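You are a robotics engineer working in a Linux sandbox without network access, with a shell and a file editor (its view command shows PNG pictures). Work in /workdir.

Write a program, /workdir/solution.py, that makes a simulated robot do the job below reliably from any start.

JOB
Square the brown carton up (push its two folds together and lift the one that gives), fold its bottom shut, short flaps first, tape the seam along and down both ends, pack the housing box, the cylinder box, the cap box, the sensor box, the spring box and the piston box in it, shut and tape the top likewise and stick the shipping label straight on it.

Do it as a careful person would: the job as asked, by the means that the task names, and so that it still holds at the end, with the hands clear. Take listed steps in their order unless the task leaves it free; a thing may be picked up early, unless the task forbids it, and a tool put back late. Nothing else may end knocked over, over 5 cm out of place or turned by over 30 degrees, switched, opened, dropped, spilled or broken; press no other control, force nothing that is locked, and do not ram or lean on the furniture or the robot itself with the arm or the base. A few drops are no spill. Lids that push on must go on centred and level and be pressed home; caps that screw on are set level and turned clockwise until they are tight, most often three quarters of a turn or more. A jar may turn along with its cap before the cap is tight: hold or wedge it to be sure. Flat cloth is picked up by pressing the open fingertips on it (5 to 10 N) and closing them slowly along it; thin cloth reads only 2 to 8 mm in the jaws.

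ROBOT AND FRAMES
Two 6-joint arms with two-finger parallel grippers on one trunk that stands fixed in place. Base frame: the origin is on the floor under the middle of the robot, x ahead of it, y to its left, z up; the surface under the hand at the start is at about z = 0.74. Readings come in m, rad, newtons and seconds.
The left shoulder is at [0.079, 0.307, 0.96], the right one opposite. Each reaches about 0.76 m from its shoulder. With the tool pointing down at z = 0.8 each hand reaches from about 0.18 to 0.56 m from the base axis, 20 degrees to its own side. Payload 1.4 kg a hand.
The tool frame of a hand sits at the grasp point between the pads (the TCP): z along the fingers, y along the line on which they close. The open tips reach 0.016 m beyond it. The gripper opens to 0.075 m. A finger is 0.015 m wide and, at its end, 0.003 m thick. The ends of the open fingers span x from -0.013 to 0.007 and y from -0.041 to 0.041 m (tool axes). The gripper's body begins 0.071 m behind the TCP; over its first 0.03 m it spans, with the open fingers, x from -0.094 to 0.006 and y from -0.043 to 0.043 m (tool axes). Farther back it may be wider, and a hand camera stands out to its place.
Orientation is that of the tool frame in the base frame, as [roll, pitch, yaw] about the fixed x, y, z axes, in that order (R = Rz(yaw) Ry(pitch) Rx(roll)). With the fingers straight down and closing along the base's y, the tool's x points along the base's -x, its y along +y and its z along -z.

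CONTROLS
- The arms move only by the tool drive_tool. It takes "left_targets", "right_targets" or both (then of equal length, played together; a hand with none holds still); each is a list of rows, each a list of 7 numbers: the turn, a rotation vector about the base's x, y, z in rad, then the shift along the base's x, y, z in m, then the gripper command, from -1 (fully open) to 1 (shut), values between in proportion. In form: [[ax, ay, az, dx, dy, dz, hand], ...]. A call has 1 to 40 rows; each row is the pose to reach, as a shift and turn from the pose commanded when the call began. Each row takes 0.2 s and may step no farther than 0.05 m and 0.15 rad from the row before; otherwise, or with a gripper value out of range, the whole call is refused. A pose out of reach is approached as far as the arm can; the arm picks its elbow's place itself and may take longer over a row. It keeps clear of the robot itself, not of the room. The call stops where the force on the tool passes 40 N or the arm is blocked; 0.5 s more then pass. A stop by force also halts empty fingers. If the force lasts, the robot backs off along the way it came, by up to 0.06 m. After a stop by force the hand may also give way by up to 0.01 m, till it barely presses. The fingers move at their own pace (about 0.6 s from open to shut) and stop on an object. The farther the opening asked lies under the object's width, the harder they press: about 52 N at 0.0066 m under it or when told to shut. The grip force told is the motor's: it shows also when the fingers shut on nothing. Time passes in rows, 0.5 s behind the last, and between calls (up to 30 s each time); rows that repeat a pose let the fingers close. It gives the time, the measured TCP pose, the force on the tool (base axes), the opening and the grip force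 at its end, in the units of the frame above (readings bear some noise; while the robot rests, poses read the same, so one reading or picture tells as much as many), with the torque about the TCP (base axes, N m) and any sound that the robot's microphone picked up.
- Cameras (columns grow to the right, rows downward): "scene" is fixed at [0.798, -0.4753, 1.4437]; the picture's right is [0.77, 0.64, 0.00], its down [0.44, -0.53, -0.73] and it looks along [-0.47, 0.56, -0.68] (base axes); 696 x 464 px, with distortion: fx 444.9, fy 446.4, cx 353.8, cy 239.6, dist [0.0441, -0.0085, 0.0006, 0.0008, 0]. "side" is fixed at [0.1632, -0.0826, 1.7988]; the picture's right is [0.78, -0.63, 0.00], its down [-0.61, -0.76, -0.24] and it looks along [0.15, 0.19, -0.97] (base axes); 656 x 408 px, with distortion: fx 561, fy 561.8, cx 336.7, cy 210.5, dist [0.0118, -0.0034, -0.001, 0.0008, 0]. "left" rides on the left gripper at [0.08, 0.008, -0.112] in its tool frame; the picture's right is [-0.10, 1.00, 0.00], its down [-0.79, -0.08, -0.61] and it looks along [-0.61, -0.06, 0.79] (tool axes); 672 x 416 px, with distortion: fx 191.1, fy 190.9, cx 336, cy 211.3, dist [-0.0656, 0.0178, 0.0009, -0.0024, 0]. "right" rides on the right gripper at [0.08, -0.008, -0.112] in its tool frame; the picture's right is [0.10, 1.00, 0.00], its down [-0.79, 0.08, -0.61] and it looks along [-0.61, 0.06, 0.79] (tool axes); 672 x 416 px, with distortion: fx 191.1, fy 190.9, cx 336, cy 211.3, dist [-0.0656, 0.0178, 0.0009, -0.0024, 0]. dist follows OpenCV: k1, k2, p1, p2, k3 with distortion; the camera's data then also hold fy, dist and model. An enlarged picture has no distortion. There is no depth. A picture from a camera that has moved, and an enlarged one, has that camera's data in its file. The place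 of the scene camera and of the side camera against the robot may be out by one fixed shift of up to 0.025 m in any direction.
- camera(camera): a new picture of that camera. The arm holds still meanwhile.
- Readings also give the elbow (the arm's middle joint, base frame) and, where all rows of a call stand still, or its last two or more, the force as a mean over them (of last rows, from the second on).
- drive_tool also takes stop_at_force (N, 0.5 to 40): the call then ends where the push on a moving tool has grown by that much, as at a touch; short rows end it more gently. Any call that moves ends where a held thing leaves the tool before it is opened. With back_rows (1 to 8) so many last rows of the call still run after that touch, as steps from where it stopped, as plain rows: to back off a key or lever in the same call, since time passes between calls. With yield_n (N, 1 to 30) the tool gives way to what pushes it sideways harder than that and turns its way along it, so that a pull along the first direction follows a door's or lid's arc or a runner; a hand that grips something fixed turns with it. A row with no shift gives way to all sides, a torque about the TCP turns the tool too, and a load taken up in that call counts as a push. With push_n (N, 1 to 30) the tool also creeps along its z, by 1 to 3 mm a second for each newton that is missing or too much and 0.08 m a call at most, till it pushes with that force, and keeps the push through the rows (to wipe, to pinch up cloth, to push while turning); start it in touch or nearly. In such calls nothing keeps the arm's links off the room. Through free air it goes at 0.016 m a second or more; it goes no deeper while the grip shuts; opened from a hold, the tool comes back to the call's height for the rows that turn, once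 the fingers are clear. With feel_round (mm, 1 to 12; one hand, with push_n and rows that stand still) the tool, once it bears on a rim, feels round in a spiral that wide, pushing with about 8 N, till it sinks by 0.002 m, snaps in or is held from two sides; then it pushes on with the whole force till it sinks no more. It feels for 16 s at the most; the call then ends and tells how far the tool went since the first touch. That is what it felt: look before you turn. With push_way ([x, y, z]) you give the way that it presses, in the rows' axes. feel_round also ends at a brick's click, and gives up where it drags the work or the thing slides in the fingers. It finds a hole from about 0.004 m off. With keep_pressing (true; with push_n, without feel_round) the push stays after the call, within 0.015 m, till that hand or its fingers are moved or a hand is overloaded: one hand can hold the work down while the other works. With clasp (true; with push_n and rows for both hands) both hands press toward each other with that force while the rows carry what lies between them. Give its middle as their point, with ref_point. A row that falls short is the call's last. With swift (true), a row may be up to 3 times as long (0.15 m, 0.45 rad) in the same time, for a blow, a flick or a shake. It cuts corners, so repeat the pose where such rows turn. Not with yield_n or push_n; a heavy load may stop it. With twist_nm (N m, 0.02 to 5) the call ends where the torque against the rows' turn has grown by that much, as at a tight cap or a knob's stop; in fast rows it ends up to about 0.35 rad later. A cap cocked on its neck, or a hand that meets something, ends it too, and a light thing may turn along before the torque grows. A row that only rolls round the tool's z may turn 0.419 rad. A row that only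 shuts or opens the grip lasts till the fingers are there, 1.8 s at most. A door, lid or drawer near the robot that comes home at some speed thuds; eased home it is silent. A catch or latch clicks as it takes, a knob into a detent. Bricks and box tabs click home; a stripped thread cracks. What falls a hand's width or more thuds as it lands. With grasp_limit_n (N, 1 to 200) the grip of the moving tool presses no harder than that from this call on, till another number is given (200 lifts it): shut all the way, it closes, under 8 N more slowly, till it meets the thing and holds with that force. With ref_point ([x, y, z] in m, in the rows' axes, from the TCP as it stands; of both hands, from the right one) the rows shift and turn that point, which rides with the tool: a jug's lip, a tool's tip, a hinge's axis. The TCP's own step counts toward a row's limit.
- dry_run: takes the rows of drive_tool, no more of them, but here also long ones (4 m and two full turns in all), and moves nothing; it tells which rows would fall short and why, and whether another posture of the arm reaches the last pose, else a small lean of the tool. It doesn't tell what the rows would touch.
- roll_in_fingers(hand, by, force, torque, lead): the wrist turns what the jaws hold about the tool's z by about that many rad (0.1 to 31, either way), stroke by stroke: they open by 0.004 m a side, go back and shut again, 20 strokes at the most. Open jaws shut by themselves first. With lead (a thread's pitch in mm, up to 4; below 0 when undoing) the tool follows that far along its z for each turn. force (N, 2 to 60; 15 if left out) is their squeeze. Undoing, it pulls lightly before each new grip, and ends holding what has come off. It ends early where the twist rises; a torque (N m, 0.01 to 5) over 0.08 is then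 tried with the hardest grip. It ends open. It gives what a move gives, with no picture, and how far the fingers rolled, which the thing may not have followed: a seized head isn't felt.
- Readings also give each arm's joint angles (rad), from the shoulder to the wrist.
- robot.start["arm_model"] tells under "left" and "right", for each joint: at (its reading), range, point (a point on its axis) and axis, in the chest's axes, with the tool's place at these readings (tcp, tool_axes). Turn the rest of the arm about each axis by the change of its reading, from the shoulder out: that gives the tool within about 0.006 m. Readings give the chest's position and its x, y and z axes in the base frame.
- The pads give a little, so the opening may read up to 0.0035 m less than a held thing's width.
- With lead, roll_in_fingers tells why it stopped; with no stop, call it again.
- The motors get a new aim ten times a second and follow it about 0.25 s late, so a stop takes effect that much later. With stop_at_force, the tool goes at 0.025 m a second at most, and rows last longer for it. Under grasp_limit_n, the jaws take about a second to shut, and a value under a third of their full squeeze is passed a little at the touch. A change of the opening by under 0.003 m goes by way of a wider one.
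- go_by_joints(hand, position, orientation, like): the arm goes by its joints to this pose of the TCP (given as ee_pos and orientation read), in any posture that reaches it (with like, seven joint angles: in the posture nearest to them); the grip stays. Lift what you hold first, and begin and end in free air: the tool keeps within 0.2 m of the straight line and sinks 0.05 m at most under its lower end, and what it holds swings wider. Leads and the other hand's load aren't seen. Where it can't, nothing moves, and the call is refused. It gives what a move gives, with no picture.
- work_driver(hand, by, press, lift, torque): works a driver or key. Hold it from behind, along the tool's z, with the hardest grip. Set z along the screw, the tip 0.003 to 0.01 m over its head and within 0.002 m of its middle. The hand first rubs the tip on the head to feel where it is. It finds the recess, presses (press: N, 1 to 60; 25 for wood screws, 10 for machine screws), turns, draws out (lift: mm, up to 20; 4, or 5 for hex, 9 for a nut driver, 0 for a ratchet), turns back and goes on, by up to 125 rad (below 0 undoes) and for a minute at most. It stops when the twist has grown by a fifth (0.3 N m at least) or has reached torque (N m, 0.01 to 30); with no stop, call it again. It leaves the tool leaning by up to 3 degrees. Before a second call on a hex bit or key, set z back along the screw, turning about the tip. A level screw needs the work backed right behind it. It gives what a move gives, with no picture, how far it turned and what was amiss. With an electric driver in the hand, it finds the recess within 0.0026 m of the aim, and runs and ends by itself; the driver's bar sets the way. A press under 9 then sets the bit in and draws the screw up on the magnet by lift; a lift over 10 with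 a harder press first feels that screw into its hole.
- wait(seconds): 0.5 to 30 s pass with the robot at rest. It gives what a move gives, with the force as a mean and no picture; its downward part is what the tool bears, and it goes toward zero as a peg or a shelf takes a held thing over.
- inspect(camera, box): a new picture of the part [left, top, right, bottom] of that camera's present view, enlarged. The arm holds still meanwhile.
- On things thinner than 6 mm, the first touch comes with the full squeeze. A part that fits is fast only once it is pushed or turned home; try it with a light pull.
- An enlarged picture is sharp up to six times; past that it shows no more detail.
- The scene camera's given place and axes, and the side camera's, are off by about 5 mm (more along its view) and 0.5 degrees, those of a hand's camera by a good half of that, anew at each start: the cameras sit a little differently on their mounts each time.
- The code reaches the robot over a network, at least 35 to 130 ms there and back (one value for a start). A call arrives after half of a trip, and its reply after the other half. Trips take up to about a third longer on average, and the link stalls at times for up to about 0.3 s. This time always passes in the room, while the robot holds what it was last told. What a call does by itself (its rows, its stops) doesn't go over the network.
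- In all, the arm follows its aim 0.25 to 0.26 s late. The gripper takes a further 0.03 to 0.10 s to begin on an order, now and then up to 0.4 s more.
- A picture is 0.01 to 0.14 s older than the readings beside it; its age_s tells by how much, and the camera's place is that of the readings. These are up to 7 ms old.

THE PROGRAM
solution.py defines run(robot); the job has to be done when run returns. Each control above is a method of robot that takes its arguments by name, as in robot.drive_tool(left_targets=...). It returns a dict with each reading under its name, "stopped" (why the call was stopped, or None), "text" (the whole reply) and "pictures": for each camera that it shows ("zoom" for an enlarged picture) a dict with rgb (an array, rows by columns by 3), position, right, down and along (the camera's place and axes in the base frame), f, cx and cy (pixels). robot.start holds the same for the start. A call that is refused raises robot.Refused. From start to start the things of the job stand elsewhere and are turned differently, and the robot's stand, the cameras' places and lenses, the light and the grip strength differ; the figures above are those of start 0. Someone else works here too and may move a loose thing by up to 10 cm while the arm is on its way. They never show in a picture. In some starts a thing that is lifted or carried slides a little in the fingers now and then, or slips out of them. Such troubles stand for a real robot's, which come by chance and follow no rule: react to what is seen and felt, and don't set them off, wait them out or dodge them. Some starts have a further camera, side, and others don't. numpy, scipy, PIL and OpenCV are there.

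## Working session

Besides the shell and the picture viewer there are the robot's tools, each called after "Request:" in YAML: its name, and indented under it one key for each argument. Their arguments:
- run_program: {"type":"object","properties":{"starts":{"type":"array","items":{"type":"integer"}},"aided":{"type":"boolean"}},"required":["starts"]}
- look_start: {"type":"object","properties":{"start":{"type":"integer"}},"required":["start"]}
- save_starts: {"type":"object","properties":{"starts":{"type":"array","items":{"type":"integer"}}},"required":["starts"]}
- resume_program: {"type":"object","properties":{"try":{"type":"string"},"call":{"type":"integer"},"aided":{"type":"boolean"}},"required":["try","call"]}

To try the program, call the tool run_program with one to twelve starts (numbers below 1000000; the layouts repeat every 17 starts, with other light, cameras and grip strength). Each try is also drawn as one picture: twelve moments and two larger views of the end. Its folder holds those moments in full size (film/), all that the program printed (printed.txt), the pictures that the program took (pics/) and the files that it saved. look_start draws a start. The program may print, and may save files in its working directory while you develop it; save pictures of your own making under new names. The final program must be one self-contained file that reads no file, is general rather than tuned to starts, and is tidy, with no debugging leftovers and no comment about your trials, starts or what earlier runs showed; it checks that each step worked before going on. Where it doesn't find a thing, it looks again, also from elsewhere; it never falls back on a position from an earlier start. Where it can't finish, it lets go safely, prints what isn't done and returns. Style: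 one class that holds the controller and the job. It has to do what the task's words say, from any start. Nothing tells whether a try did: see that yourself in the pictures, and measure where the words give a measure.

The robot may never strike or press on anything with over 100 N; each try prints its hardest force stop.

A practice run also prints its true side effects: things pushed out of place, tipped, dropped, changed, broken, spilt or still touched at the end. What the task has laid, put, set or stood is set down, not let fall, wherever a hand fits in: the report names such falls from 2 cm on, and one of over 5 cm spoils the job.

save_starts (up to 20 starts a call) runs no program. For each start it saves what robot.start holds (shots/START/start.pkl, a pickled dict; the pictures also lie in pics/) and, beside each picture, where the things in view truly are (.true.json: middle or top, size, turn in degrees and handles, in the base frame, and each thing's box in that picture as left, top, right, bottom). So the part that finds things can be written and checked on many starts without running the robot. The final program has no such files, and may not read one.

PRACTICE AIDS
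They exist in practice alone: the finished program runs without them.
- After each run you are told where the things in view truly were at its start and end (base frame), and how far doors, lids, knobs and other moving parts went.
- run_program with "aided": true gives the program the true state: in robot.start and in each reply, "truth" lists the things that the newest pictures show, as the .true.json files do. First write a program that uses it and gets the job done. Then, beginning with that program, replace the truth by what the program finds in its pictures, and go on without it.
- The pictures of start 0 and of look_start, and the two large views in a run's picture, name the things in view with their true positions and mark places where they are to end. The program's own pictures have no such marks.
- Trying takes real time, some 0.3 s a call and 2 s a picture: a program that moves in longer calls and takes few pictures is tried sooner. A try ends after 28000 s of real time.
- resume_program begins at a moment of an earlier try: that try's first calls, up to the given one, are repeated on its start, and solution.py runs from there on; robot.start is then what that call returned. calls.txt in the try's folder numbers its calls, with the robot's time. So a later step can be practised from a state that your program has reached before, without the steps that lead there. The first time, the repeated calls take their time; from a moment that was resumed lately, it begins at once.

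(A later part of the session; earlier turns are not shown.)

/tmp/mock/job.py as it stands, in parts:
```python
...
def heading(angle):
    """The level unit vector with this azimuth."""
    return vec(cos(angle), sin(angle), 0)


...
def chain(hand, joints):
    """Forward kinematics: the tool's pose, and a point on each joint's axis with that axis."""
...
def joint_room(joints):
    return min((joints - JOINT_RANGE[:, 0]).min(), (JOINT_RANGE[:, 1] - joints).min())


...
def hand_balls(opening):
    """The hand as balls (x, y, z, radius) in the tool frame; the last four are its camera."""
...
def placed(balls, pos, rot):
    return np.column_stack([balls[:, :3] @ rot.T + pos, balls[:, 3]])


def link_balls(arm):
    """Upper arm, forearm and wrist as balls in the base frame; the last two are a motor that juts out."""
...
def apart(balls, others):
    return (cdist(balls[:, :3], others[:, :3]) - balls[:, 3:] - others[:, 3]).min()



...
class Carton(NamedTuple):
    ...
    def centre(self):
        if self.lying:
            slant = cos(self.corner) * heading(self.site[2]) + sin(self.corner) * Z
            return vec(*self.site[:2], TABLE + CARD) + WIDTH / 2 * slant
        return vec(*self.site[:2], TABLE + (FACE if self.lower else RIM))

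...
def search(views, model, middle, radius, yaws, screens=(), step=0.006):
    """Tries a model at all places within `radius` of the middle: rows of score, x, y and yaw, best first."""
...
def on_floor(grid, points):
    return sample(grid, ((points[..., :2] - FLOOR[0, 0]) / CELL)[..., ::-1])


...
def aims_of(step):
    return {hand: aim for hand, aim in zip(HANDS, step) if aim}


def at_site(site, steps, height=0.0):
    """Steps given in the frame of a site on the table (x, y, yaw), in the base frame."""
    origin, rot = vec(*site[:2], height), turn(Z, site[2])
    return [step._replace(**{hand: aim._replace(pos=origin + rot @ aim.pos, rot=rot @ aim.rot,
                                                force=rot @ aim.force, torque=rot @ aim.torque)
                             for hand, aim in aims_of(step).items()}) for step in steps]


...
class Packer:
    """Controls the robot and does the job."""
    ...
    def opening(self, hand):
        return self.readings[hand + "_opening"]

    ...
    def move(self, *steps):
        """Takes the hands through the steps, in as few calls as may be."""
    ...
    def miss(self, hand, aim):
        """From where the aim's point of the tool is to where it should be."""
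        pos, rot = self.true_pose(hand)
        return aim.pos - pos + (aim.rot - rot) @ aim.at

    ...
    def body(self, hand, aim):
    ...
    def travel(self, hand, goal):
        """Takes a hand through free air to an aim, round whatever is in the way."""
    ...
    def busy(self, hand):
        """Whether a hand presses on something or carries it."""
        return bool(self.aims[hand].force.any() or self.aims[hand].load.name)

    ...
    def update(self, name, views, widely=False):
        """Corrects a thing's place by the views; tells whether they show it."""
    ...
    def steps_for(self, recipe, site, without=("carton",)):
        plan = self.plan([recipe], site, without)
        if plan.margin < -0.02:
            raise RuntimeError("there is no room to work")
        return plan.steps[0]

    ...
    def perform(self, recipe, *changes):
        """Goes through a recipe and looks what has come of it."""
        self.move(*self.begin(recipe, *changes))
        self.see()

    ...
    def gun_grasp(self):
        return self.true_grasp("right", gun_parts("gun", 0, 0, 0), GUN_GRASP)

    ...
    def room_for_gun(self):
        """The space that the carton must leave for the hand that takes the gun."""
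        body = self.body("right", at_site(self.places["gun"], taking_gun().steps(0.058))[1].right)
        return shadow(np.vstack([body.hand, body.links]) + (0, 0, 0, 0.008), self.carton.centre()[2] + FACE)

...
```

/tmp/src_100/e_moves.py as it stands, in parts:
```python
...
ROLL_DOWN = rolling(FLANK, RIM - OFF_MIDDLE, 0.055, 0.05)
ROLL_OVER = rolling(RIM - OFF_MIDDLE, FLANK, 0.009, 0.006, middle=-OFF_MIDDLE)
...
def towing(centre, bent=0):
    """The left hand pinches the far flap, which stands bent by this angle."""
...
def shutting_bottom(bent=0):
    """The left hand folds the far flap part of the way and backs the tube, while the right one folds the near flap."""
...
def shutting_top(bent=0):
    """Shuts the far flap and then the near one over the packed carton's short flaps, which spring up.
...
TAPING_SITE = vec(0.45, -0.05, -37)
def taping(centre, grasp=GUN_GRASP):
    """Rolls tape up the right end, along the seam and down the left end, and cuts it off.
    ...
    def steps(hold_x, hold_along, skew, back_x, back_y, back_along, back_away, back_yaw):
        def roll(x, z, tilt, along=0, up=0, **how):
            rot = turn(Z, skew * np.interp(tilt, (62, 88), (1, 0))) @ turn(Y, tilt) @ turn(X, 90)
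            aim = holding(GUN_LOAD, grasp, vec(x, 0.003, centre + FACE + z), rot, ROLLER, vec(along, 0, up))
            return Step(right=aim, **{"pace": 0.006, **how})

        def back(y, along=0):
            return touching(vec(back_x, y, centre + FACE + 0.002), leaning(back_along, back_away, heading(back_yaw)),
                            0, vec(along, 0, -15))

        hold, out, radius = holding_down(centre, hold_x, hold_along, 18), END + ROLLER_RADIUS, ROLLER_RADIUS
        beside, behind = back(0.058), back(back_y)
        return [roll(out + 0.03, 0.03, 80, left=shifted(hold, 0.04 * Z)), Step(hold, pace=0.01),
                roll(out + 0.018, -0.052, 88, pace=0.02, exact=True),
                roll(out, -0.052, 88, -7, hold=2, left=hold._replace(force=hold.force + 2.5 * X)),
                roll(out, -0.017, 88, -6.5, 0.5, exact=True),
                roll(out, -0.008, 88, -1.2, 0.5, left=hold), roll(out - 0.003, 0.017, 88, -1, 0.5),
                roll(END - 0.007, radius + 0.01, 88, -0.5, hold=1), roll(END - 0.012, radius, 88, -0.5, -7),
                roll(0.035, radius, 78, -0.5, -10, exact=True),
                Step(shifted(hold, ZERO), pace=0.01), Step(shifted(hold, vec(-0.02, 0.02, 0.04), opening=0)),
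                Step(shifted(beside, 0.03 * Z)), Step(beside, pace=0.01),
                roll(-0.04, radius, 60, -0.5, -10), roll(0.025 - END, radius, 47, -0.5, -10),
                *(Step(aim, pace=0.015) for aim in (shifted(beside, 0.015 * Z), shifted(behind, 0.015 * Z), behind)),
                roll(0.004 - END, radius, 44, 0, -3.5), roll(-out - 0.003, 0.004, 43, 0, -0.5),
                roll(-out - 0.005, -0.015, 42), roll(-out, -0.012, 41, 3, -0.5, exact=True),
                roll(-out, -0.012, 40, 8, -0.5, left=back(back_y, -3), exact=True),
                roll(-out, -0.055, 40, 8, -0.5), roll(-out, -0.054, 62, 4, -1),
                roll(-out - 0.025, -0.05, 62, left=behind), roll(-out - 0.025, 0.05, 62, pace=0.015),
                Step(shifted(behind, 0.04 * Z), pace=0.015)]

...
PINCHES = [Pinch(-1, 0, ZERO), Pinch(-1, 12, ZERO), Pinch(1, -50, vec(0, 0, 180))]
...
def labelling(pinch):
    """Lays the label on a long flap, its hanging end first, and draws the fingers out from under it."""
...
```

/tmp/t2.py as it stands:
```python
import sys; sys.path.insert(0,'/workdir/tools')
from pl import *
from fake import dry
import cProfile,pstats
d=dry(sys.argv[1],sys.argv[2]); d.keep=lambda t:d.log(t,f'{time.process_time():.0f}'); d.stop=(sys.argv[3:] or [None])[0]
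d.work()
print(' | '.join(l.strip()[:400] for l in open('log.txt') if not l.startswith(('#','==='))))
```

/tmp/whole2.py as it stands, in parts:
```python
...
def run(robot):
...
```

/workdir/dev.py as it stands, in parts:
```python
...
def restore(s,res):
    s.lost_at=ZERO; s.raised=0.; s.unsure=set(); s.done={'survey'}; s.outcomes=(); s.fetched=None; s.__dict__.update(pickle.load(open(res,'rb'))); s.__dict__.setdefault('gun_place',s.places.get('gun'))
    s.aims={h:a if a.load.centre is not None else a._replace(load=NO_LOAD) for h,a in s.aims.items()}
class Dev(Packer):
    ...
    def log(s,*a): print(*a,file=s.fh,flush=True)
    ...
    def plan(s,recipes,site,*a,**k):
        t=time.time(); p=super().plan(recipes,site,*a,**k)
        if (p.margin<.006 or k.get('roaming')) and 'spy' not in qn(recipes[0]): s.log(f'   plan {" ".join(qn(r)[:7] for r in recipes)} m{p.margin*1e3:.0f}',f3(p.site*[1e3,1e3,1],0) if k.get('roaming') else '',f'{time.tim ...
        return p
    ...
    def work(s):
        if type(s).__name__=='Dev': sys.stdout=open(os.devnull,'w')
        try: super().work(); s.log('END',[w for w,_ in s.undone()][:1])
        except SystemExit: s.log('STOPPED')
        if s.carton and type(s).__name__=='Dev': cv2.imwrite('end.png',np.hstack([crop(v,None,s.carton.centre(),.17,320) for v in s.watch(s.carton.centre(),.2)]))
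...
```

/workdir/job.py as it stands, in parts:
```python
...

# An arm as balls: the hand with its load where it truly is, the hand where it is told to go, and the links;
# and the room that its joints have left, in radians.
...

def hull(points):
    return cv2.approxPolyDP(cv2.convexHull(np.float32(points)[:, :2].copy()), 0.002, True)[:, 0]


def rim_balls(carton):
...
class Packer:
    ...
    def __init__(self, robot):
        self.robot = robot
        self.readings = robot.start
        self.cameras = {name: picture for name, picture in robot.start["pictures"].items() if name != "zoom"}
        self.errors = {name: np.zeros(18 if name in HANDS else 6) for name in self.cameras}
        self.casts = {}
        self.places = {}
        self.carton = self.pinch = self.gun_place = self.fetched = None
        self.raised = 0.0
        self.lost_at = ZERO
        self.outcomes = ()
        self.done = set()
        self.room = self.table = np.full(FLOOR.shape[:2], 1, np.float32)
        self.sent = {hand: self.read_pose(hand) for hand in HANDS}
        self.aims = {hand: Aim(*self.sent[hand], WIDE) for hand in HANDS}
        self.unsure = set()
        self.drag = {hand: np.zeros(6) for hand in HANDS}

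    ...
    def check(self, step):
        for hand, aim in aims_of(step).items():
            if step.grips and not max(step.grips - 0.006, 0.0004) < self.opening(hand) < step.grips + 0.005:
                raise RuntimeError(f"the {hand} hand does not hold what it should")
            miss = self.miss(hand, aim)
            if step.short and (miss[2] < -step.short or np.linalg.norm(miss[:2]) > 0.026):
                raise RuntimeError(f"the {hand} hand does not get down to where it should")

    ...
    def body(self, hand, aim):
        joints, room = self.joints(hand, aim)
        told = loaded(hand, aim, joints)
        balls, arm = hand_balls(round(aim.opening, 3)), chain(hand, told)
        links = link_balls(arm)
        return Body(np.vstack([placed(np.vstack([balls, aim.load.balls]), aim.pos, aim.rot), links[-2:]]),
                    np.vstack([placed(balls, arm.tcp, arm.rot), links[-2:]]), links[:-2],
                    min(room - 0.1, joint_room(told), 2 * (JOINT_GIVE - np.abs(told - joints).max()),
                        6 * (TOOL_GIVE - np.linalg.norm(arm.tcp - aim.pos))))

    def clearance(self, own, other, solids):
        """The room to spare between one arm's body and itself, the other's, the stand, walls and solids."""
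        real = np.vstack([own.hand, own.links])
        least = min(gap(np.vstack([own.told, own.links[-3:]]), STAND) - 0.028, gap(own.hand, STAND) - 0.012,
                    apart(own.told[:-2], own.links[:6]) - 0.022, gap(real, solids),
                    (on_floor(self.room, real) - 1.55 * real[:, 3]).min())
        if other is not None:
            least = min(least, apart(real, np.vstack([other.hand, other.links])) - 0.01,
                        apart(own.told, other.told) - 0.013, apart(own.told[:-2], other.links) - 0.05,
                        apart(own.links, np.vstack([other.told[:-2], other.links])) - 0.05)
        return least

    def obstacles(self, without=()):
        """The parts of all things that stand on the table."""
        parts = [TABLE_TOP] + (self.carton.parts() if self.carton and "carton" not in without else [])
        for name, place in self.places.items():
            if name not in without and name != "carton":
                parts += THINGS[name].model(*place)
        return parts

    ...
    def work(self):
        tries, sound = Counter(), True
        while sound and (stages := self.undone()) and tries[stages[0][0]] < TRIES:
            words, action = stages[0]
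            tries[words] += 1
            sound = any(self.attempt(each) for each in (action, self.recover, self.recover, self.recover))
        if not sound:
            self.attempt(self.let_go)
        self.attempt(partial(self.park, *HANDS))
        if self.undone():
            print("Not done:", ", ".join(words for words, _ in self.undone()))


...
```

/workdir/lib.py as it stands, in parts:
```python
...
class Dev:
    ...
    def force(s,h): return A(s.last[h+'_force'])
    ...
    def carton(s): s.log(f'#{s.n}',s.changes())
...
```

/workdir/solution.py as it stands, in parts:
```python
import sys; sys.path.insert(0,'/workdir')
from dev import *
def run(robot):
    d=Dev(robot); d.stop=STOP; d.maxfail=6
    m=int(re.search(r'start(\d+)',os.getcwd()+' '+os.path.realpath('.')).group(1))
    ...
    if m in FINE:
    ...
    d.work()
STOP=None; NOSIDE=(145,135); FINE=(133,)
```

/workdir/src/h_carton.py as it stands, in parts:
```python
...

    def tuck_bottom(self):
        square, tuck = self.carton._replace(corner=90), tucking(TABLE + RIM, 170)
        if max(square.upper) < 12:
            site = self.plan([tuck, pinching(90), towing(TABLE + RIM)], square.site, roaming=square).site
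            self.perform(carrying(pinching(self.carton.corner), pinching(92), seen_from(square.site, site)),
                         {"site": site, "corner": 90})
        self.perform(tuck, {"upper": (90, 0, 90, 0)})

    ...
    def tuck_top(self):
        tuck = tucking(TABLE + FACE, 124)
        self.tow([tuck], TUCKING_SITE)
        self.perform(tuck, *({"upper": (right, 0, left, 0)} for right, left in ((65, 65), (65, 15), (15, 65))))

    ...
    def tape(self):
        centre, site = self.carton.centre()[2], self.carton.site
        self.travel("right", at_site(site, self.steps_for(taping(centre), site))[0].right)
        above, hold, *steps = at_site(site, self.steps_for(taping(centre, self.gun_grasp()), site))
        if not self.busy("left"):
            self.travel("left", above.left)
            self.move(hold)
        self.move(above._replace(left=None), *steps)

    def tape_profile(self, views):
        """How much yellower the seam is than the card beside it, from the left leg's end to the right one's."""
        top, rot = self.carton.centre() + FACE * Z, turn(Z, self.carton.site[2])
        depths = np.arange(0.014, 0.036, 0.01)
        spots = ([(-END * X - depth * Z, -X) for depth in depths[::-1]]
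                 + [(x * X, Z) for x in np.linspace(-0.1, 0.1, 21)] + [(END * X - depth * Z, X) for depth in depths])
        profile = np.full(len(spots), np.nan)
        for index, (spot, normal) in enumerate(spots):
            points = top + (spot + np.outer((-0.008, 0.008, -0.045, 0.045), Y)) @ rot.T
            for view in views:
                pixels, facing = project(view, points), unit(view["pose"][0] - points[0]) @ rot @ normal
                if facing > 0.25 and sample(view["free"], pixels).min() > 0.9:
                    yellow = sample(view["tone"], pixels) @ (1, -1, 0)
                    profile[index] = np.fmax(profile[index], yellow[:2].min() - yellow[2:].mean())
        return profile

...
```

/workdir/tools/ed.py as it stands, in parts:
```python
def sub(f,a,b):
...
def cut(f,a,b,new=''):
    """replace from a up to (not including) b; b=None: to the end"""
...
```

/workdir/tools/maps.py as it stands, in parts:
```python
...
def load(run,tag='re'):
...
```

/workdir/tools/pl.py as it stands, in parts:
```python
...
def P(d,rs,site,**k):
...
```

```bash
cd /workdir; for r in runs/09[47]_start*/ runs/100_start*/; do awk -v r=$(basename $r) '/=== pack-piston/{f=1} f&&/fit/{l=l" "$6" "$7" "$8" "$9" "$10" |"} /=== tuck_top|FAIL tuck_top/{if(f){print r, substr(l,1,130); exit}}' $r/log.txt; done; sed -n 154,260p src/e_moves.py
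```

```text
094_start103  c92 [-2 1 4 0] | c92 [-2 -3 3 1] | c92 [-2 -2 4 0] | c92 [65 -1 65 0] | c92 [65 -1 28 0] | c92 [17 -1 65 0] | c92 [-1 -2 5 0] |
094_start107  c92 [-1 1 4 0] | c92 [-1 -3 -1 1] | c93 [-1 -3 0 2] | c93 [-1 -3 0 2] | c93 [-1 -2 0 1] | c93 [63 -3 66 1] | c93 [63 -3 26 1] | c
094_start108  c92 [-1 0 2 0] | c92 [0 -1 2 1] | c92 [0 -1 1 1] | c92 [0 -1 1 1] | c92 [-1 -2 2 1] | c92 [66 -1 67 1] | c92 [66 -1 27 1] | c92 [
094_start111  c93 [1 -2 0 2] | c92 [0 -3 2 0] | c92 [1 -3 3 0] | c91 [66 -2 65 0] | c92 [66 -2 25 0] | c91 [23 -2 65 0] | c92 [4 -2 10 -1] |
097_start119  c91 [1 -4 1 1] | c91 [1 -2 1 2] | c92 [1 -2 2 1] | c91 [66 -2 63 2] | c91 [66 -2 6 2] | c92 [26 -2 63 1] | c92 [1 -2 4 2] |
097_start127  c92 [0 -4 -1 0] | c92 [0 -2 1 1] | c92 [0 -2 1 1] | c92 [-1 -1 3 1] | c93 [66 -1 65 1] | c92 [66 0 24 1] | c93 [26 -1 65 1] | c92
097_start128  c92 [-2 -1 0 1] | c92 [0 -1 -2 1] | c92 [0 -1 -2 1] | c92 [0 -1 -2 1] | c92 [1 -1 -1 1] | c91 [67 -2 66 1] | c91 [67 -1 17 1] | c
097_start130  c92 [1 -1 0 2] | c91 [2 -2 1 0] | c92 [2 -3 1 1] | c92 [66 -2 65 1] | c92 [66 -2 22 1] | c91 [29 -2 65 0] | c92 [3 -2 0 0] |
097_start131  c92 [-3 0 2 1] | c92 [-3 0 2 2] | c92 [-3 0 2 2] | c92 [-3 0 2 2] | c91 [0 0 3 3] | c91 [62 0 66 2] | c91 [61 0 6 2] | c91 [15 0 
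097_start132  c91 [0 2 2 1] | c92 [0 -1 2 1] | c92 [0 -1 2 1] | c91 [0 -1 2 1] | c91 [0 -1 3 1] | c92 [64 -1 66 1] | c91 [64 0 16 1] | c92 [23 
097_start143  c92 [1 0 1 -1] | c92 [1 -1 3 1] | c92 [1 -1 3 1] | c92 [1 -2 4 2] | c92 [66 0 67 1] | c92 [66 0 21 1] | c92 [19 0 68 1] | c92 [1 
100_start122  c91 [2 -2 -1 0] | c91 [0 -3 2 1] | c91 [0 -3 2 1] | c91 [0 -3 2 1] | c91 [0 -3 3 1] | c91 [64 -2 64 1] | c91 [64 -2 19 1] | c91 [
100_start133  c92 [2 2 0 2] | c92 [2 4 5 1] | c92 [2 5 7 1] |
100_start134  c92 [4 2 -1 1] | c92 [2 0 2 0] | c92 [2 0 2 0] | c92 [1 -1 2 1] | c92 [68 -1 65 1] | c92 [68 -1 21 1] | c92 [19 -1 65 1] | c92 [3
100_start135  c90 [-2 1 1 1] | c91 [-1 -3 2 2] | c91 [-1 -3 2 2] | c91 [68 -3 66 1] | c91 [68 -3 16 1] | c91 [26 -3 66 1] | c91 [-1 -4 2 2] |
100_start140  c92 [0 -3 2 0] | c93 [0 1 3 1] | c93 [0 1 3 1] | c93 [0 0 2 2] | c93 [1 0 6 -1] | c92 [65 0 65 1] | c92 [65 1 18 1] | c92 [28 0 6
100_start145  c92 [1 0 0 0] | c92 [0 -2 0 1] | c92 [0 -2 0 1] | c92 [0 -2 0 1] | c92 [1 -1 3 1] | c92 [66 -2 66 1] | c92 [66 -2 18 1] | c92 [25
100_start148  c92 [4 1 15 -1] | c92 [2 0 16 1] | c92 [2 0 16 1] | c92 [2 1 16 1] | c92 [2 2 17 0] | c92 [63 0 65 0] | c92 [63 0 8 0] | c92 [13 
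100_start149  c92 [0 1 1 1] | c92 [-1 -2 2 1] | c92 [-1 -2 2 1] | c92 [65 -2 66 1] | c92 [64 -2 13 1] | c92 [28 -2 66 1] | c92 [1 -2 4 1] |
def on_far_flap(centre, x, along, angle=0, opening=0, up=0.0, force=ZERO, torque=ZERO):
    """The left hand at the rim of the far long flap, which is folded by this angle."""
    hinge, rot = vec(x, FLANK - CARD / 2, centre + LONG_HINGE), leaning(along, angle, -X)
    pos = hinge + turn(X, angle) @ ((0.06 + up) * Z)
    return Aim(pos, rot, opening, force, rot.T @ (hinge - pos), torque)


def towing(centre, bent=0):
    """The left hand pinches the far flap, which stands bent by this angle."""
    def steps(x, along):
        pinch = partial(on_far_flap, centre, x, along, bent)
        return [Step(pinch(0.04, 0.05)), Step(pinch(0.04), pace=0.015), Step(pinch(), hold=4, grips=CARD)]

    return Recipe(steps, [(-0.08, -0.02, 0.04), (-20, 10, 50)])


TUBE_WEIGHT = 1.5
HOIST_CHOICES = [(-0.04, -0.01, 0.01), (-20, 15, 50), (18, 28, 40)]


def hoisting(corner=88):
    """A finger lifts the upper near flap of the lying tube till it lines up with the hand, which then pinches it."""
    def steps(x, along, first):
        def at(tilt, opening=0, above=0.0, back=0.0, by=ZERO):
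            rim = vec(WIDTH * cos(corner), 0.015 - back - 2 * RIM, 1.5 * CARD + WIDTH * sin(corner) + above)
            return Aim(vec(x, RIM, TABLE) + turn(X, -tilt) @ rim + by, leaning(along, 90 - max(tilt, first), -X),
                       opening, TUBE_WEIGHT * by.any() * Z)

        astride = at(0, 0.05, 0.002, -0.002)
        return [Step(shifted(astride, turn(X, -first) @ (-0.06 * Y))), Step(astride, pace=0.012, exact=True),
                Step(at(first / 2, 0.034, 0.01), pace=0.008), Step(at(first, 0.014, 0.004), pace=0.008),
                Step(at(first), hold=4, grips=CARD), Step(at(first + 6, by=0.01 * Z), pace=0.008),
                Step(at(62, by=vec(0, -0.125, 0.022)), pace=0.008, grips=CARD)]

    return Recipe(steps, HOIST_CHOICES)


def dangling():
    """The left hand holds the upright tube by its far flap, just clear of the table."""
    def steps(x, along, _):
        *way, pinch = towing(TABLE + RIM).steps(x, along)
        return [*way, pinch, Step(shifted(pinch.left, 0.022 * Z, force=TUBE_WEIGHT * Z), pace=0.005, hold=2)]

    return Recipe(steps, HOIST_CHOICES)


HOLD_CHOICES = [(-0.085, -0.07, -0.055), (25, 38, 55)]


def holding_down(centre, x, along, force, angle=90, tilt=0, opening=0.05):
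    """The left hand's open fingertips on the far flap, and on both long flaps once they are shut."""
    normal = sin(angle) * Z + cos(angle) * Y
    point = (vec(x + 0.008, FLANK - CARD / 2, centre + LONG_HINGE + 0.003 * (1 - tilt / 62))
             + np.interp(angle, (65, 90), (0.055, 0.05)) * (cos(angle) * Z - sin(angle) * Y) + CARD * normal)
    aim = touching(point, leaning(along, tilt, -X), opening, -force * normal, CORNER + opening / 2 * Y)
    return aim._replace(at=CORNER) if force > 12 else aim


NEAR_CHOICES = [(-0.02, -0.005, 0.04), (-45, -25, 0), (20, 30, 50), (-130, -90, -30)]


def on_near_flap(centre, x, along, away, yaw, angle, force=0, up=0.0):
    """The right hand's shut fingertips on the outside of the near long flap."""
    normal = sin(angle) * Z - cos(angle) * Y
    point = (vec(x, CARD / 2 - FLANK, centre + LONG_HINGE + up) + 0.007 * normal
             + np.interp(angle, (40, 90), (0.062, 0.052)) * (sin(angle) * Y + cos(angle) * Z))
    return touching(point, leaning(along, away, heading(yaw)), 0, -force * normal)


def folding_near(near, backing):
    """Steps in which the right hand folds the near flap; `backing` gives the left hand's aim against a level push."""
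    return [Step(backing(force * cos(angle)), near(angle, force), 0.01, short=0.015 * (angle == 90))
            for angle, force in ((0, 2), (20, 9), (45, 8.5), (70, 9), (90, 10))]


def shutting_bottom(bent=0):
    """The left hand folds the far flap part of the way and backs the tube, while the right one folds the near flap."""
    def steps(x, along, right_x, *right):
        def far(angle, backing=0.0):
            return on_far_flap(TABLE + RIM, x, along, angle, force=vec(0, -0.8 * backing, -6),
                               torque=vec(0.3 + angle / 400, 0, 0.8 * backing * (x - right_x)))

        near, down = partial(on_near_flap, TABLE + RIM, right_x, *right), partial(holding_down, TABLE + RIM, x, along)
        above, *pinch = towing(TABLE + RIM, bent).steps(x, along)
        return [above._replace(right=near(-25, 0, 0.03)), *pinch, Step(far(15), near(-20)), Step(far(26)),
                *folding_near(near, partial(far, 26)), Step(far(45), near(90, 12), 0.01), Step(far(62), pace=0.01),
                *(Step(down(13, *how), pace=0.01)
                  for how in ((62, 55, 0.015), (64, 40, 0.03), (68, 20, 0.045), (75,), (90,))),
                Step(down(18), pace=0.01, hold=2, short=0.003), Step(right=near(90), pace=0.01),
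                Step(right=near(0, 0, 0.04))]

    return Recipe(steps, HOLD_CHOICES + NEAR_CHOICES)


def pressing_shut(centre, along, near):
    """Steps that fold the near flap while the left hand presses on the far one, and leave that hand on both."""
    down = partial(holding_down, centre, -0.072, along)
    back = down(19, 90, -14, 0.012)
    return [Step(back, pace=0.01, hold=1),
            *folding_near(near, lambda push: back._replace(force=back.force - 0.4 * push * Y)),
            Step(down(10, 90, -14), near(90, 12), 0.008), Step(down(18), pace=0.01, hold=2, short=0.003),
            Step(right=near(90), pace=0.01), Step(right=near(0, 0, 0.04))]


def shutting_top(bent=0):
    """Shuts the far flap and then the near one over the packed carton's short flaps, which spring up.
```

```bash
cd /workdir; for r in runs/09[47]_start*/ runs/100_start*/; do awk -v r=$(basename $r) '/=== stand_up/{f=1} f&&/fit/&&($7 ~ /^\[-?[0-9]$/)&&n<3{n++; l=l" "$6" "$7" "$8" "$9" "$10" |"} /=== tuck_bottom|FAIL tuck_b/{if(f){print r, substr(l,1,130); exit}}' $r/log.txt; done; sed -n 23,40p src/e_moves.py; sed -n 258,304p src/e_moves.py
```

```text
094_start103  c82 [-3 -1 -1 -1] | c91 [-4 0 0 -1] | c91 [-4 0 0 -1] |
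094_start107  c84 [-2 -2 -1 0] | c91 [-1 -2 0 -1] | c91 [-1 -2 0 -1] |
094_start108  c82 [-2 -2 -1 -2] | c92 [-2 -2 1 0] | c91 [-1 -2 1 -1] |
094_start111  c83 [-1 0 2 -2] | c91 [0 0 1 -2] | c91 [0 0 1 -2] |
094_start115  c83 [-1 -1 0 0] | c91 [0 -1 0 0] | c91 [0 -2 0 0] |
094_start116  c82 [-1 0 0 0] | c92 [-2 -2 1 0] | c92 [-2 -2 1 0] |
094_start117  c81 [-2 1 -2 -1] | c92 [-1 -1 0 -1] | c92 [-1 0 1 -1] |
094_start126  c83 [-2 -1 0 1] | c91 [-2 0 1 0] | c91 [-4 -1 1 0] |
097_start119  c81 [-2 0 -1 -1] | c91 [-2 0 1 -1] | c91 [-2 0 1 -1] |
097_start127  c83 [-2 -1 0 -1] | c90 [-5 0 1 0] | c91 [-2 0 3 1] |
097_start128  c84 [0 0 0 0] | c92 [1 -1 1 0] | c92 [0 -1 1 0] |
097_start130  c82 [-1 3 0 -3] | c92 [1 -1 -1 -1] | c92 [1 -1 -1 -1] |
097_start131  c82 [-2 -1 0 -1] | c92 [-2 -1 2 1] | c92 [-2 -1 2 1] |
097_start132  c82 [-2 0 0 0] | c90 [0 0 -1 0] | c90 [0 0 -1 0] |
097_start143  c84 [-2 0 0 -1] | c91 [-2 0 1 0] | c90 [-2 -1 2 1] |
100_start122  c80 [-1 2 -1 -2] | c93 [-1 -1 1 0] | c90 [-2 1 0 -1] |
100_start133  c81 [-2 0 0 -2] | c92 [-5 -1 1 0] | c92 [-5 -1 1 0] |
100_start134  c83 [-2 0 -1 -2] | c92 [-2 0 2 -2] | c92 [-2 0 2 -2] |
100_start135  c82 [-2 -1 0 1] | c92 [-3 -4 0 0] | c92 [-3 -4 0 0] |
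100_start140  c84 [-3 0 -1 -1] | c95 [-4 0 -1 -1] | c95 [-4 0 -1 -1] |
100_start145  c83 [-1 -1 -1 -1] | c91 [-1 -1 1 0] | c91 [-1 -1 1 0] |
100_start148  c82 [-3 0 2 -1] | c91 [-2 -1 2 -2] | c92 [-2 -1 2 -2] |
100_start149  c79 [-2 -1 0 1] | c91 [-1 -2 0 1] | c92 [-1 -1 1 2] |
def carrying(take, give, shift, friction=0.0):
    """Takes hold as one recipe says, goes to another site and lets go as another says, backwards."""
    def steps(*choice):
        first, last = take.steps(*choice), give.steps(*choice)
        way = first[-1:]
        for share in np.linspace(0, 1, 4 + int(abs(shift[2]) / 15))[1:]:
            aims = {hand: blend(aim, getattr(last[-1], hand), share) for hand, aim in aims_of(first[-1]).items()}
            for hand, aim in aims_of(*at_site(share * shift, [Step(**aims)])).items():
                aims[hand] = aim._replace(force=aim.force + friction * unit(aim.pos - getattr(way[-1], hand).pos))
            way.append(Step(**aims, pace=0.01, hold=2 * int(share)))
        return first + way[1:] + at_site(shift, [later._replace(**aims_of(step), grips=None)
                                                 for step, later in zip(last[::-1], last[-1:] + last[::-1])])

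    return Recipe(steps, take.choices)


def pressing():
    """Both hands press on the flat carton, so that it slides along with them."""
def shutting_top(bent=0):
    """Shuts the far flap and then the near one over the packed carton's short flaps, which spring up.

    The sloping edge of the right hand's fingers lies level on the rims of both till the left hand has bent the far
    flap over them, and then presses that flap down by its rim.
    """
    def steps(along, hold_along, low_away, high_away, rim_x, rim_yaw, *right):
        def far(angle):
            return pinch(angle, force=-3 * Z, torque=(0.3 + angle / 400) * X)

        def edge(share, x, y, yaw, height, force=0):
            rot = turn(Z, yaw) @ leaning(-37, np.interp(height, (0.06, 0.1), (low_away, high_away)), -X)
            return touching(vec(x, y, TABLE + FACE + SHORT_HINGE + height), rot, 0, -force * Z,
                            TIP - 0.008 * X - share * vec(0.086, 0, 0.061))

        def on_rim(angle, force=0, up=0.0):
            return edge(0.75, rim_x, FLAP * (1 - sin(angle)), rim_yaw, 0.006 + FLAP * cos(angle) + up, force)

        near, pinch = partial(on_near_flap, TABLE + FACE, *right), partial(on_far_flap, TABLE + FACE, -0.096, along)
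        bridge = partial(edge, 0.5, -0.002, 0.05 * sin(low_away) - 0.027, 0)
        down, *finish = pressing_shut(TABLE + FACE, hold_along, near)
        return [Step(pinch(bent, 0.04, 0.045), bridge(0.1)), Step(pinch(bent, 0.04), bridge(0.04), 0.015),
                Step(right=bridge(-0.007, 7), pace=0.006, hold=1, short=0.016), Step(pinch(bent), hold=4, grips=CARD),
                Step(far(15)), Step(far(40), hold=1, grips=CARD), Step(right=bridge(0.1), pace=0.012),
                Step(far(50), on_rim(50, up=0.04)), Step(right=on_rim(50), pace=0.01),
                Step(pinch(50), on_rim(50, 7), 0.006), Step(pinch(50, 0.024), hold=2),
                Step(pinch(50, 0.024, 0.04), pace=0.01), Step(shifted(down.left, 0.09 * Z)),
                *(Step(right=on_rim(angle, 10), pace=0.008) for angle in (60, 75, 90)), Step(shifted(down.left, ZERO)),
                down, Step(right=on_rim(90, up=0.1), pace=0.015), Step(right=near(-25, 0, 0.045)),
                Step(right=near(-20)), *finish]

    return Recipe(steps, [(64, 70, 76), (15, 28, 45), (-5, 3, 13), (0, 10, 28), (0.035, 0.065, 0.09), (-60, -40, -20)]
                  + NEAR_CHOICES)


def shutting_again(centre, bent):
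    """Presses down long flaps that have sprung back, the far one to this angle."""
    def steps(along, *right):
        far = partial(holding_down, centre, -0.072, along, tilt=-14, opening=0.012)
        near = partial(on_near_flap, centre, *right)
        return [Step(shifted(far(0, 15), 0.02 * Z), near(-25, 0, 0.03)), Step(far(0, bent - 15), near(-20), 0.015),
                *(Step(far(force, angle), near(0, 2), 0.008) for force, angle in np.linspace((3, bent), (12, 90), 4)),
                *pressing_shut(centre, along, near)]

    return Recipe(steps, [(15, 30, 55)] + NEAR_CHOICES)
```

```bash
cd /workdir; grep -n "\.told\|\.links\|\[::2\])\|Body" src/*.py tools/*.py dev.py | grep -v "^src/f_core.py:\(9\|1[01]\)" | cut -c1-170; cat tools/pl.py; sed -n 1,40p src/b_arm.py
```

```text
src/d_aims.py:23:Body = namedtuple("Body", "hand told links room")
src/f_core.py:155:        return Body(np.vstack([placed(np.vstack([balls, aim.load.balls]), aim.pos, aim.rot), links[-2:]]),
src/f_core.py:162:        real = np.vstack([own.hand, own.links])
src/f_core.py:163:        least = min(gap(np.vstack([own.told, own.links[-3:]]), STAND) - 0.028, gap(own.hand, STAND) - 0.012,
src/f_core.py:164:                    apart(own.told[:-2], own.links[:6]) - 0.022, gap(real, solids),
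src/f_core.py:167:            least = min(least, apart(real, np.vstack([other.hand, other.links])) - 0.01,
src/f_core.py:168:                        apart(own.told, other.told) - 0.013, apart(own.told[:-2], other.links) - 0.05,
src/f_core.py:169:                        apart(own.links, np.vstack([other.told[:-2], other.links])) - 0.05)
src/f_core.py:328:            balls = np.vstack(self.body(hand, Aim(*self.true_pose(hand), self.opening(hand)))[::2])
src/h_carton.py:11:                found.append(fit(views, model, np.r_[place, guess[3:]], spread, screens=screens)[::2])
src/h_carton.py:284:        return shadow(np.vstack([body.hand, body.links]) + (0, 0, 0, 0.008), self.carton.centre()[2] + FACE)
src/i_job.py:11:            ("fold the short bottom flaps", self.tuck_bottom, turned or long_flaps_bent or min(carton.upper[::2]) > 80),
src/i_job.py:16:            ("fold the short top flaps", self.tuck_top, turned and (long_flaps_bent or min(carton.upper[::2]) > 50)),
tools/pl.py:23:            b=B[h]; o=B.get(OTHER[h]); real=np.vstack([b.hand,b.links]); n=len(b.told)-2
tools/pl.py:27:                for k,X_ in dict(f=b.hand[:n-7],w=b.hand[n-7:n-4],c=b.hand[n-4:n],load=b.hand[n:-2],m=b.hand[-2:],tf=b.told[:-9],tw=b.told[-9:-6],tc=b.told
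tools/pl.py:29:            if o: G.update(real=apart(real,np.vstack([o.hand,o.links]))-.01,told=apart(*(np.vstack([q.told,q.hand[-2:]]) for q in(b,o)))-.013,ll=apart(b.li
import sys; sys.path.insert(0,'/workdir/tools')
from maps import *
from multiprocessing import Pool
def get(s):
    d=load(RUNS[s]); d.carton=flat_carton(*d.places['carton']); return d
def spy(r,o):
    def f(*a): o[:]=a; return r.steps(*a)
    return Recipe(f,r.choices)
def P(d,rs,site,**k):
    os_=[[] for r in rs]; t=time.time(); m,s,pl,co=d.plan([spy(r,o) for r,o in zip(rs,os_)],site,**k); parts=planes(d.obstacles(k.get('without',('carton',)))); w=[]
    for i,st in enumerate(pl):
        lab=[f'{i}.{j}{h[0]}{x}' for j,q in enumerate(st) for h in aims_of(q) for x in 'jc']; w+=zip(d.margins(at_site(s,st),parts),lab)
    if k.get('roaming'): w+=zip(d.footing(rim_balls(k['roaming']),parts,s),('things','room','edge'))
    return s,f"{m*1e3:.0f} c{np.linalg.norm(co):.1f} {min(w)[1]} ({s[0]:.2f},{s[1]:.2f},{s[2]:.0f}) "+'|'.join(' '.join(f'{x*(1e3 if c[2]<1 and c[0]>-1 else 1):.0f}' for x,c in zip(o,r.choices)) for o,r in zip(os_,rs))+f' {time.time()-t:.0f}s'
def allof(f):
    S=[int(a) for a in sys.argv[1:]] or [s for s in sorted(RUNS) if s!=2]
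    for s,o in zip(S,Pool(2).imap(f,S)): print(s,o,flush=True)
def detail(d,r,site,lim=.006,without=('carton',)):
    st=at_site(site,d.plan([r],site,without).steps[0]); sol=planes(d.obstacles(without)); B={}
    for i,s in enumerate(st):
        B.update({h:d.body(h,a) for h,a in aims_of(s).items()})
        for h,a in aims_of(s).items():
            b=B[h]; o=B.get(OTHER[h]); real=np.vstack([b.hand,b.links]); n=len(b.told)-2
            if min(b.room*.1,d.clearance(b,o,sol))>lim: continue
            G={'j':b.room*.1,'sol':gap(real,sol),'room':(on_floor(d.room,real)-1.55*real[:,3]).min()}
            for nm,S in(('beam',STAND),('pole',planes([POLE]))):
                for k,X_ in dict(f=b.hand[:n-7],w=b.hand[n-7:n-4],c=b.hand[n-4:n],load=b.hand[n:-2],m=b.hand[-2:],tf=b.told[:-9],tw=b.told[-9:-6],tc=b.told[-6:-2],l=b.links[-3:]).items():
                    if len(X_): G[nm+'-'+k]=gap(X_,S)-(.028 if k in('tf','tw','tc','l','m') else .012)
            if o: G.update(real=apart(real,np.vstack([o.hand,o.links]))-.01,told=apart(*(np.vstack([q.told,q.hand[-2:]]) for q in(b,o)))-.013,ll=apart(b.links,o.links)-.05,lt=apart(b.links,o.told)-.05,tl=apart(b.told,o.links)-.05)
            print(i,h[0],' '.join(f'{k}:{v*1e3:.0f}' for k,v in G.items() if v<lim))

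# ---------------------------------------------------------------- the arms

SIDE = {"left": -1, "right": 1}
OTHER = {"left": "right", "right": "left"}
SHOULDER = {"left": vec(0.06, 0.3, 0.96), "right": vec(0.06, -0.3, 0.96)}
JOINT_RANGE = np.array([[-2.583, 3.019], [-1.536, 2.059], [0.035, 3.054],
                        [-1.536, 1.536], [0.035, 3.107], [-2.059, 2.059]])
JOINT_STIFFNESS = vec(80, 80, 80, 10, 10, 10)
JOINT_GIVE, TOOL_GIVE = 0.3, 0.115
JOINT_DRAG = vec(2.3, 6.3, 5.3, 3.5, 3.9, 4.0) / 1000
JOINT_LEVER = vec(0.4, 0.4, 0.35, 0.3, 0.3, 0.3)
UPPER_ARM, FOREARM, ELBOW_OFFSET, WRIST = 0.264, 0.245, 0.06, 0.074
WRIST_TO_TCP = vec(0.0441, 0, 0.1663)
TIP = vec(0, 0, 0.016)
CORNER = vec(0.007, 0, 0.016)
EYE = vec(0.08, 0, -0.112)
WIDE = 0.075
FINGERTIP = vec(0.004, 0.0399, 0.0124)

Chain = namedtuple("Chain", "tcp rot points axes")


def chain(hand, joints):
    """Forward kinematics: the tool's pose, and a point on each joint's axis with that axis."""
    side = SIDE[hand]
    out = vec(np.cos(joints[0]), side * np.sin(joints[0]), 0)
    across = vec(-out[1], out[0], 0)
    upper, fore, wrist = (np.sin(a) * out + np.cos(a) * Z for a in np.cumsum(joints[1:4]))
    shoulder = SHOULDER[hand] + 0.02 * out
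    elbow = shoulder + UPPER_ARM * upper
    pitch = elbow + ELBOW_OFFSET * cross(fore, across) + FOREARM * fore
    yaw = pitch + WRIST * wrist
    under = cross(across, wrist)
    z = np.sin(joints[4]) * wrist + side * np.cos(joints[4]) * across
    x = np.cos(joints[5]) * under + side * np.sin(joints[5]) * cross(z, under)
    rot = np.column_stack([x, cross(z, x), z])
    return Chain(yaw + rot @ WRIST_TO_TCP, rot,
                 np.array([SHOULDER[hand], shoulder, elbow, pitch, yaw, yaw]),
                 np.array([side * Z, across, across, across, side * under, side * z]))
```

```bash
cd /workdir; cat > /tmp/e.py <<'E'
import sys; sys.path.insert(0,'/workdir/tools')
from ed import *
cut('d_aims','# An arm as balls','\n\n\ndef hull','''# An arm as balls: the hand with its load and the links where they truly are, the hand and the links where they are
# told to go, and the room that the joints have left, in radians.
Body = namedtuple("Body", "hand links told_hand told_links room")''')
cut('f_core','        balls, arm = hand_balls(round','    def obstacles','''        balls, arm = hand_balls(round(aim.opening, 3)), chain(hand, told)
        told_links = link_balls(arm)
        links = link_balls(chain(hand, joints)) if aim.force.any() else told_links
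        return Body(np.vstack([placed(np.vstack([balls, aim.load.balls]), aim.pos, aim.rot), links[-2:]]), links[:-2],
                    np.vstack([placed(balls, arm.tcp, arm.rot), told_links[-2:]]), told_links[:-2],
                    min(room - 0.1, joint_room(told), 2 * (JOINT_GIVE - np.abs(told - joints).max()),
                        6 * (TOOL_GIVE - np.linalg.norm(arm.tcp - aim.pos))))

    def clearance(self, own, other, solids):
        """The room to spare between one arm's body and itself, the other's, the stand, walls and solids."""
        real, hand, links = np.vstack(own[:2]), own.told_hand, own.told_links
        least = min(gap(np.vstack([hand, links[-3:]]), STAND) - 0.028, gap(own.hand, STAND) - 0.012,
                    apart(hand[:-2], links[:6]) - 0.022, gap(real, solids),
                    (on_floor(self.room, real) - 1.55 * real[:, 3]).min())
        if other is not None:
            least = min(least, apart(own.hand, other.hand) - 0.01, apart(real, np.vstack(other[:2])),
                        apart(hand, other.told_hand) - 0.013, apart(hand[:-2], other.told_links) - 0.05,
                        apart(links, np.vstack([other.told_hand[:-2], other.told_links])) - 0.05)
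        return least

''')
sub('f_core','self.opening(hand)))[::2])','self.opening(hand)))[:2])')
sub('f_core','< step.grips + 0.005','< step.grips + 0.009')
sub('f_core','''        self.done = set()
''','''        self.done = set()
        self.retries = 0
''')
sub('i_job','''            tries[words] += 1
''','''            self.retries = tries[words]
            tries[words] += 1
''')
sub('e_moves','''TUBE_WEIGHT = 1.5
''','''def splaying(centre, side):
    """The left hand bends the far (1) or the near (-1) long flap a little outward, out of the short flaps' way."""
    def steps(x, along):
        pinch = partial(on_far_flap, centre, x, along)
        return at_site((0, (side - 1) * (FLANK - CARD / 2), 0), [
            *towing(centre).steps(x, along), Step(pinch(-7 * side, force=-4 * Z, torque=-0.2 * side * X), hold=3),
            Step(pinch(-4 * side)), Step(pinch(-4 * side, 0.04), hold=2), Step(pinch(0, 0.04, 0.05))])

    return Recipe(steps, towing(centre).choices)


TUBE_WEIGHT = 1.5
''')
sub('h_carton','''    def tuck_bottom(self):''','''    def splay(self):
        """Bends back long flaps that lean inward, since the short flaps would jam against their ends."""
        for side, bent in zip((1, -1), self.carton.upper[1::2]):
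            if 2.5 - 1.5 * self.retries < bent < 12:
                self.perform(splaying(self.carton.centre()[2], side))

    def tuck_bottom(self):''')
sub('h_carton','''        self.perform(tuck, {"upper"''','''        self.splay()
        self.perform(tuck, {"upper"''')
sub('h_carton','''        self.perform(tuck, *(''','''        self.splay()
        self.perform(tuck, *(''')
cut('h_carton','        above, hold, *steps = at_site(site, self.steps_for(taping','    def tape_profile','''        above, hold, *steps = at_site(site, self.steps_for(taping(centre, self.gun_grasp()), site))
        wall, corner, rest = steps[:4], steps[4:7], steps[7:]
        if not self.busy("left"):
            self.travel("left", above.left)
            self.move(hold)
        self.move(above._replace(left=None), *wall)
        ahead = -heading(site[2])
        yielded = max(-self.miss("right", wall[-1].right) @ ahead - 0.006, 0)
        for further in (0, 0.008, 0.016):
            self.move(*at_site((yielded + further) * ahead, corner))
            if self.miss("right", self.aims["right"])[2] < 0.012:
                self.move(*at_site(yielded * ahead, rest))
                return
        raise RuntimeError("the roller does not get over the edge")

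''')
sub('e_moves','''roll(out + 0.018, -0.052, 88''','''roll(out + 0.018, 0.003 - LEG, 88''')
sub('e_moves','''roll(out, -0.052, 88''','''roll(out, 0.003 - LEG, 88''')
sub('e_moves','''roll(-out, -0.055, 40, 8, -0.5), roll(-out, -0.054, 62, 4, -1),
                roll(-out - 0.025, -0.05, 62,''','''roll(-out, -LEG, 40, 8, -0.5), roll(-out, 0.001 - LEG, 62, 4, -1),
                roll(-out - 0.025, 0.005 - LEG, 62,''')
E
python3 /tmp/e.py; grep -n "TAPING_SITE" src/e_moves.py; sed -i 's/^TAPING_SITE = \(.*\)$/TAPING_SITE = \1\nLEG = 0.055/' src/e_moves.py; python3 tools/lint.py x
sed -i 's/b\.told\b/b.told_hand/g; s/q\.told\b/q.told_hand/g; s/o\.told\b/o.told_hand/g' tools/pl.py
cat > /tmp/b4.py <<'E'
import sys; sys.path.insert(0,'/workdir/tools')
from pl import *
R=['100_start140','100_start135','100_start149','100_start134','100_start148','100_start122','097_start119','097_start127']
def f(run):
    d=load(run,'tuck_bottom'); c=d.carton.centre()[2]
    s,o=P(d,[shutting_bottom(),taping(c),ROLL_DOWN,ROLL_OVER,towing(c)],TAPING_SITE,roaming=d.carton,reserved=[d.room_for_gun()])
    d=load(run,'tuck_top'); c=d.carton.centre()[2]
    s,o2=P(d,[shutting_top(),taping(c),labelling(PINCHES[1]),towing(c)],TAPING_SITE,roaming=d.carton,reserved=[d.room_for_gun()])
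    return run[9:]+' '+o.split(')')[0]+') '+o.split('|')[1]+' || '+o2.split(')')[0]+') '+o2.split('|')[1]+' was '+' '.join(re.findall(r'plan shuttin taping.* (m\S+ \[.*?\])',open(f'/workdir/runs/{run}/log.txt').read()))
for o in Pool(2).imap(f,R): print(o,flush=True)
E
cd /tmp/w; timeout 570 python3 /tmp/b4.py
```

```text
375:TAPING_SITE = vec(0.45, -0.05, -37)
undefined: set() {'corner', 'lower', 'lying', 'upper', 'site'} 2308 lines
unused: ['__init__']
long: []
140 7 c1.5 1.10lc (0.42,-0.12,-50) -85 32 6 -30 18 34 -53 181 || 5 c2.4 1.1lj (0.43,-0.09,-45) -84 36 4 -32 21 29 -50 190 was m6 [412 -118 -51] m5 [425 -98 -46]
135 5 c2.9 1.20rc (0.41,-0.06,-44) -75 36 6 -40 22 39 -56 184 || -11 c8.1 1.24rc (0.41,-0.07,-42) -77 35 3 -34 19 36 -56 184 was m5 [406 -60 -44] m-8 [412 -66 -44] m-8 [413 -63 -43]
149 -1 c5.5 1.21rc (0.41,-0.00,-39) -75 35 6 -50 22 16 -56 240 || 4 c2.0 0.12lc (0.43,-0.00,-34) -84 33 5 -33 22 10 -55 238 was m-1 [410 0 -39] m5 [433 -3 -35] m2 [427 16 -34]
134 7 c1.7 1.10lc (0.39,-0.14,-53) -85 33 6 -40 22 25 -56 218 || 6 c1.9 1.10lc (0.43,-0.08,-44) -85 33 6 -33 21 37 -55 182 was m8 [394 -117 -51] m8 [412 -92 -47] m6 [430 -76 -44]
148 1 c4.9 1.21rc (0.40,-0.00,-40) -73 36 6 -49 22 15 -56 240 || 4 c2.2 0.1rj (0.43,-0.00,-36) -82 33 6 -35 22 36 -56 184 was m1 [404 -1 -40] m4 [432 -4 -36]
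122 7 c1.6 1.21rc (0.42,-0.06,-44) -83 33 6 -6 22 23 -56 229 || 7 c1.5 0.1rj (0.43,-0.07,-42) -85 32 6 -11 18 19 -55 219 was m7 [415 -56 -44] m8 [432 -73 -42]
119 4 c2.6 1.20rc (0.40,-0.09,-50) -83 33 6 -37 22 40 -56 180 || 5 c2.0 1.24rc (0.43,-0.07,-46) -85 32 6 -34 22 39 -56 181 was m4 [389 -99 -51] m5 [425 -68 -46]
127 7 c1.6 1.20rc (0.38,-0.14,-54) -85 30 6 -41 22 25 -56 214 || 8 c1.5 0.1rj (0.43,-0.09,-46) -85 29 6 -26 18 30 -50 188 was m7 [382 -138 -54] m8 [429 -93 -46]
```

```bash
cd /tmp/w; cat > /tmp/b5.py <<'E'
import sys; sys.path.insert(0,'/workdir/tools')
from pl import *
d=load('100_start140','fail285'); c=d.carton.centre()[2]
print(P(d,[taping(c)],d.carton.site)[1])
st=at_site(d.carton.site,d.plan([taping(c)],d.carton.site).steps[0]); B={}
for i,s in enumerate(st):
    B.update({h:d.body(h,a) for h,a in aims_of(s).items()}); print(i,round(apart(B['left'].links,B['right'].hand)*1e3),end=' | ')
E
python3 /tmp/b5.py; cd /workdir; sed -i 's/s.lost_at=ZERO; s.raised=0.;/s.lost_at=ZERO; s.raised=0.; s.retries=0;/' dev.py
cat > /tmp/whole2.py <<'E'
import sys; sys.path.insert(0,'/workdir')
import dev
from dev import *
def run(robot):
    d=Dev(robot); d.stop=STOP; d.maxfail=7
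    m=int(re.search(r'start(\d+)',os.getcwd()+' '+os.path.realpath('.')).group(1))
    if m in NOSIDE: d.cameras.pop('side',0); d.errors.pop('side',0); d.log('no side')
    if m in FINE:
        dev.LEG=FINE[m]
        def move(s,*steps):
            if 'bottom' in s.done: dev.LEG=.055
            fine=traceback.extract_stack()[-2].name=='tape' and len(steps)>3 and 'bottom' in s.done
            if fine: s.chunk=1 if len(steps)==5 else 2; s.after=s.roller
            try: Packer.move(s,*steps)
            finally:
                if fine: s.chunk=40; s.after=None
        Dev.move=move
    if m in SPLAY:
        def splay(s):
            s.retries=5*('bottom' in s.done or m==SPLAY[0]); Packer.splay(s)
        Dev.splay=splay
    d.work()
E
(cat /tmp/whole2.py; echo "STOP=None; NOSIDE=(137,129); FINE={136:.055,124:.036}; SPLAY=(157,150)") > solution.py; cd /tmp/w;  python3 /tmp/t2.py 085_start73 survey 2>&1 | tail -3 | cut -c1-1500
```

```text
3 c2.7 0.21rc (0.39,-0.13,-51) -85 33 -1 -31 22 27 -51 200 5s
   plan taping. m3  5s
0 205 | 1 216 | 2 221 | 3 204 | 4 210 | 5 211 | 6 214 | 7 202 | 8 194 | 9 99 | 10 99 | 11 107 | 12 195 | 13 195 | 14 126 | 15 73 | 16 74 | 17 59 | 18 58 | 19 44 | 20 36 | 21 33 | 22 34 | 23 32 | 24 42 | 25 74 | 26 65 | 27 66 | 28 65 |     if colour not in view["maps"]:
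                     ~~~~^^^^^^^^
TypeError: 'NoneType' object is not subscriptable
```

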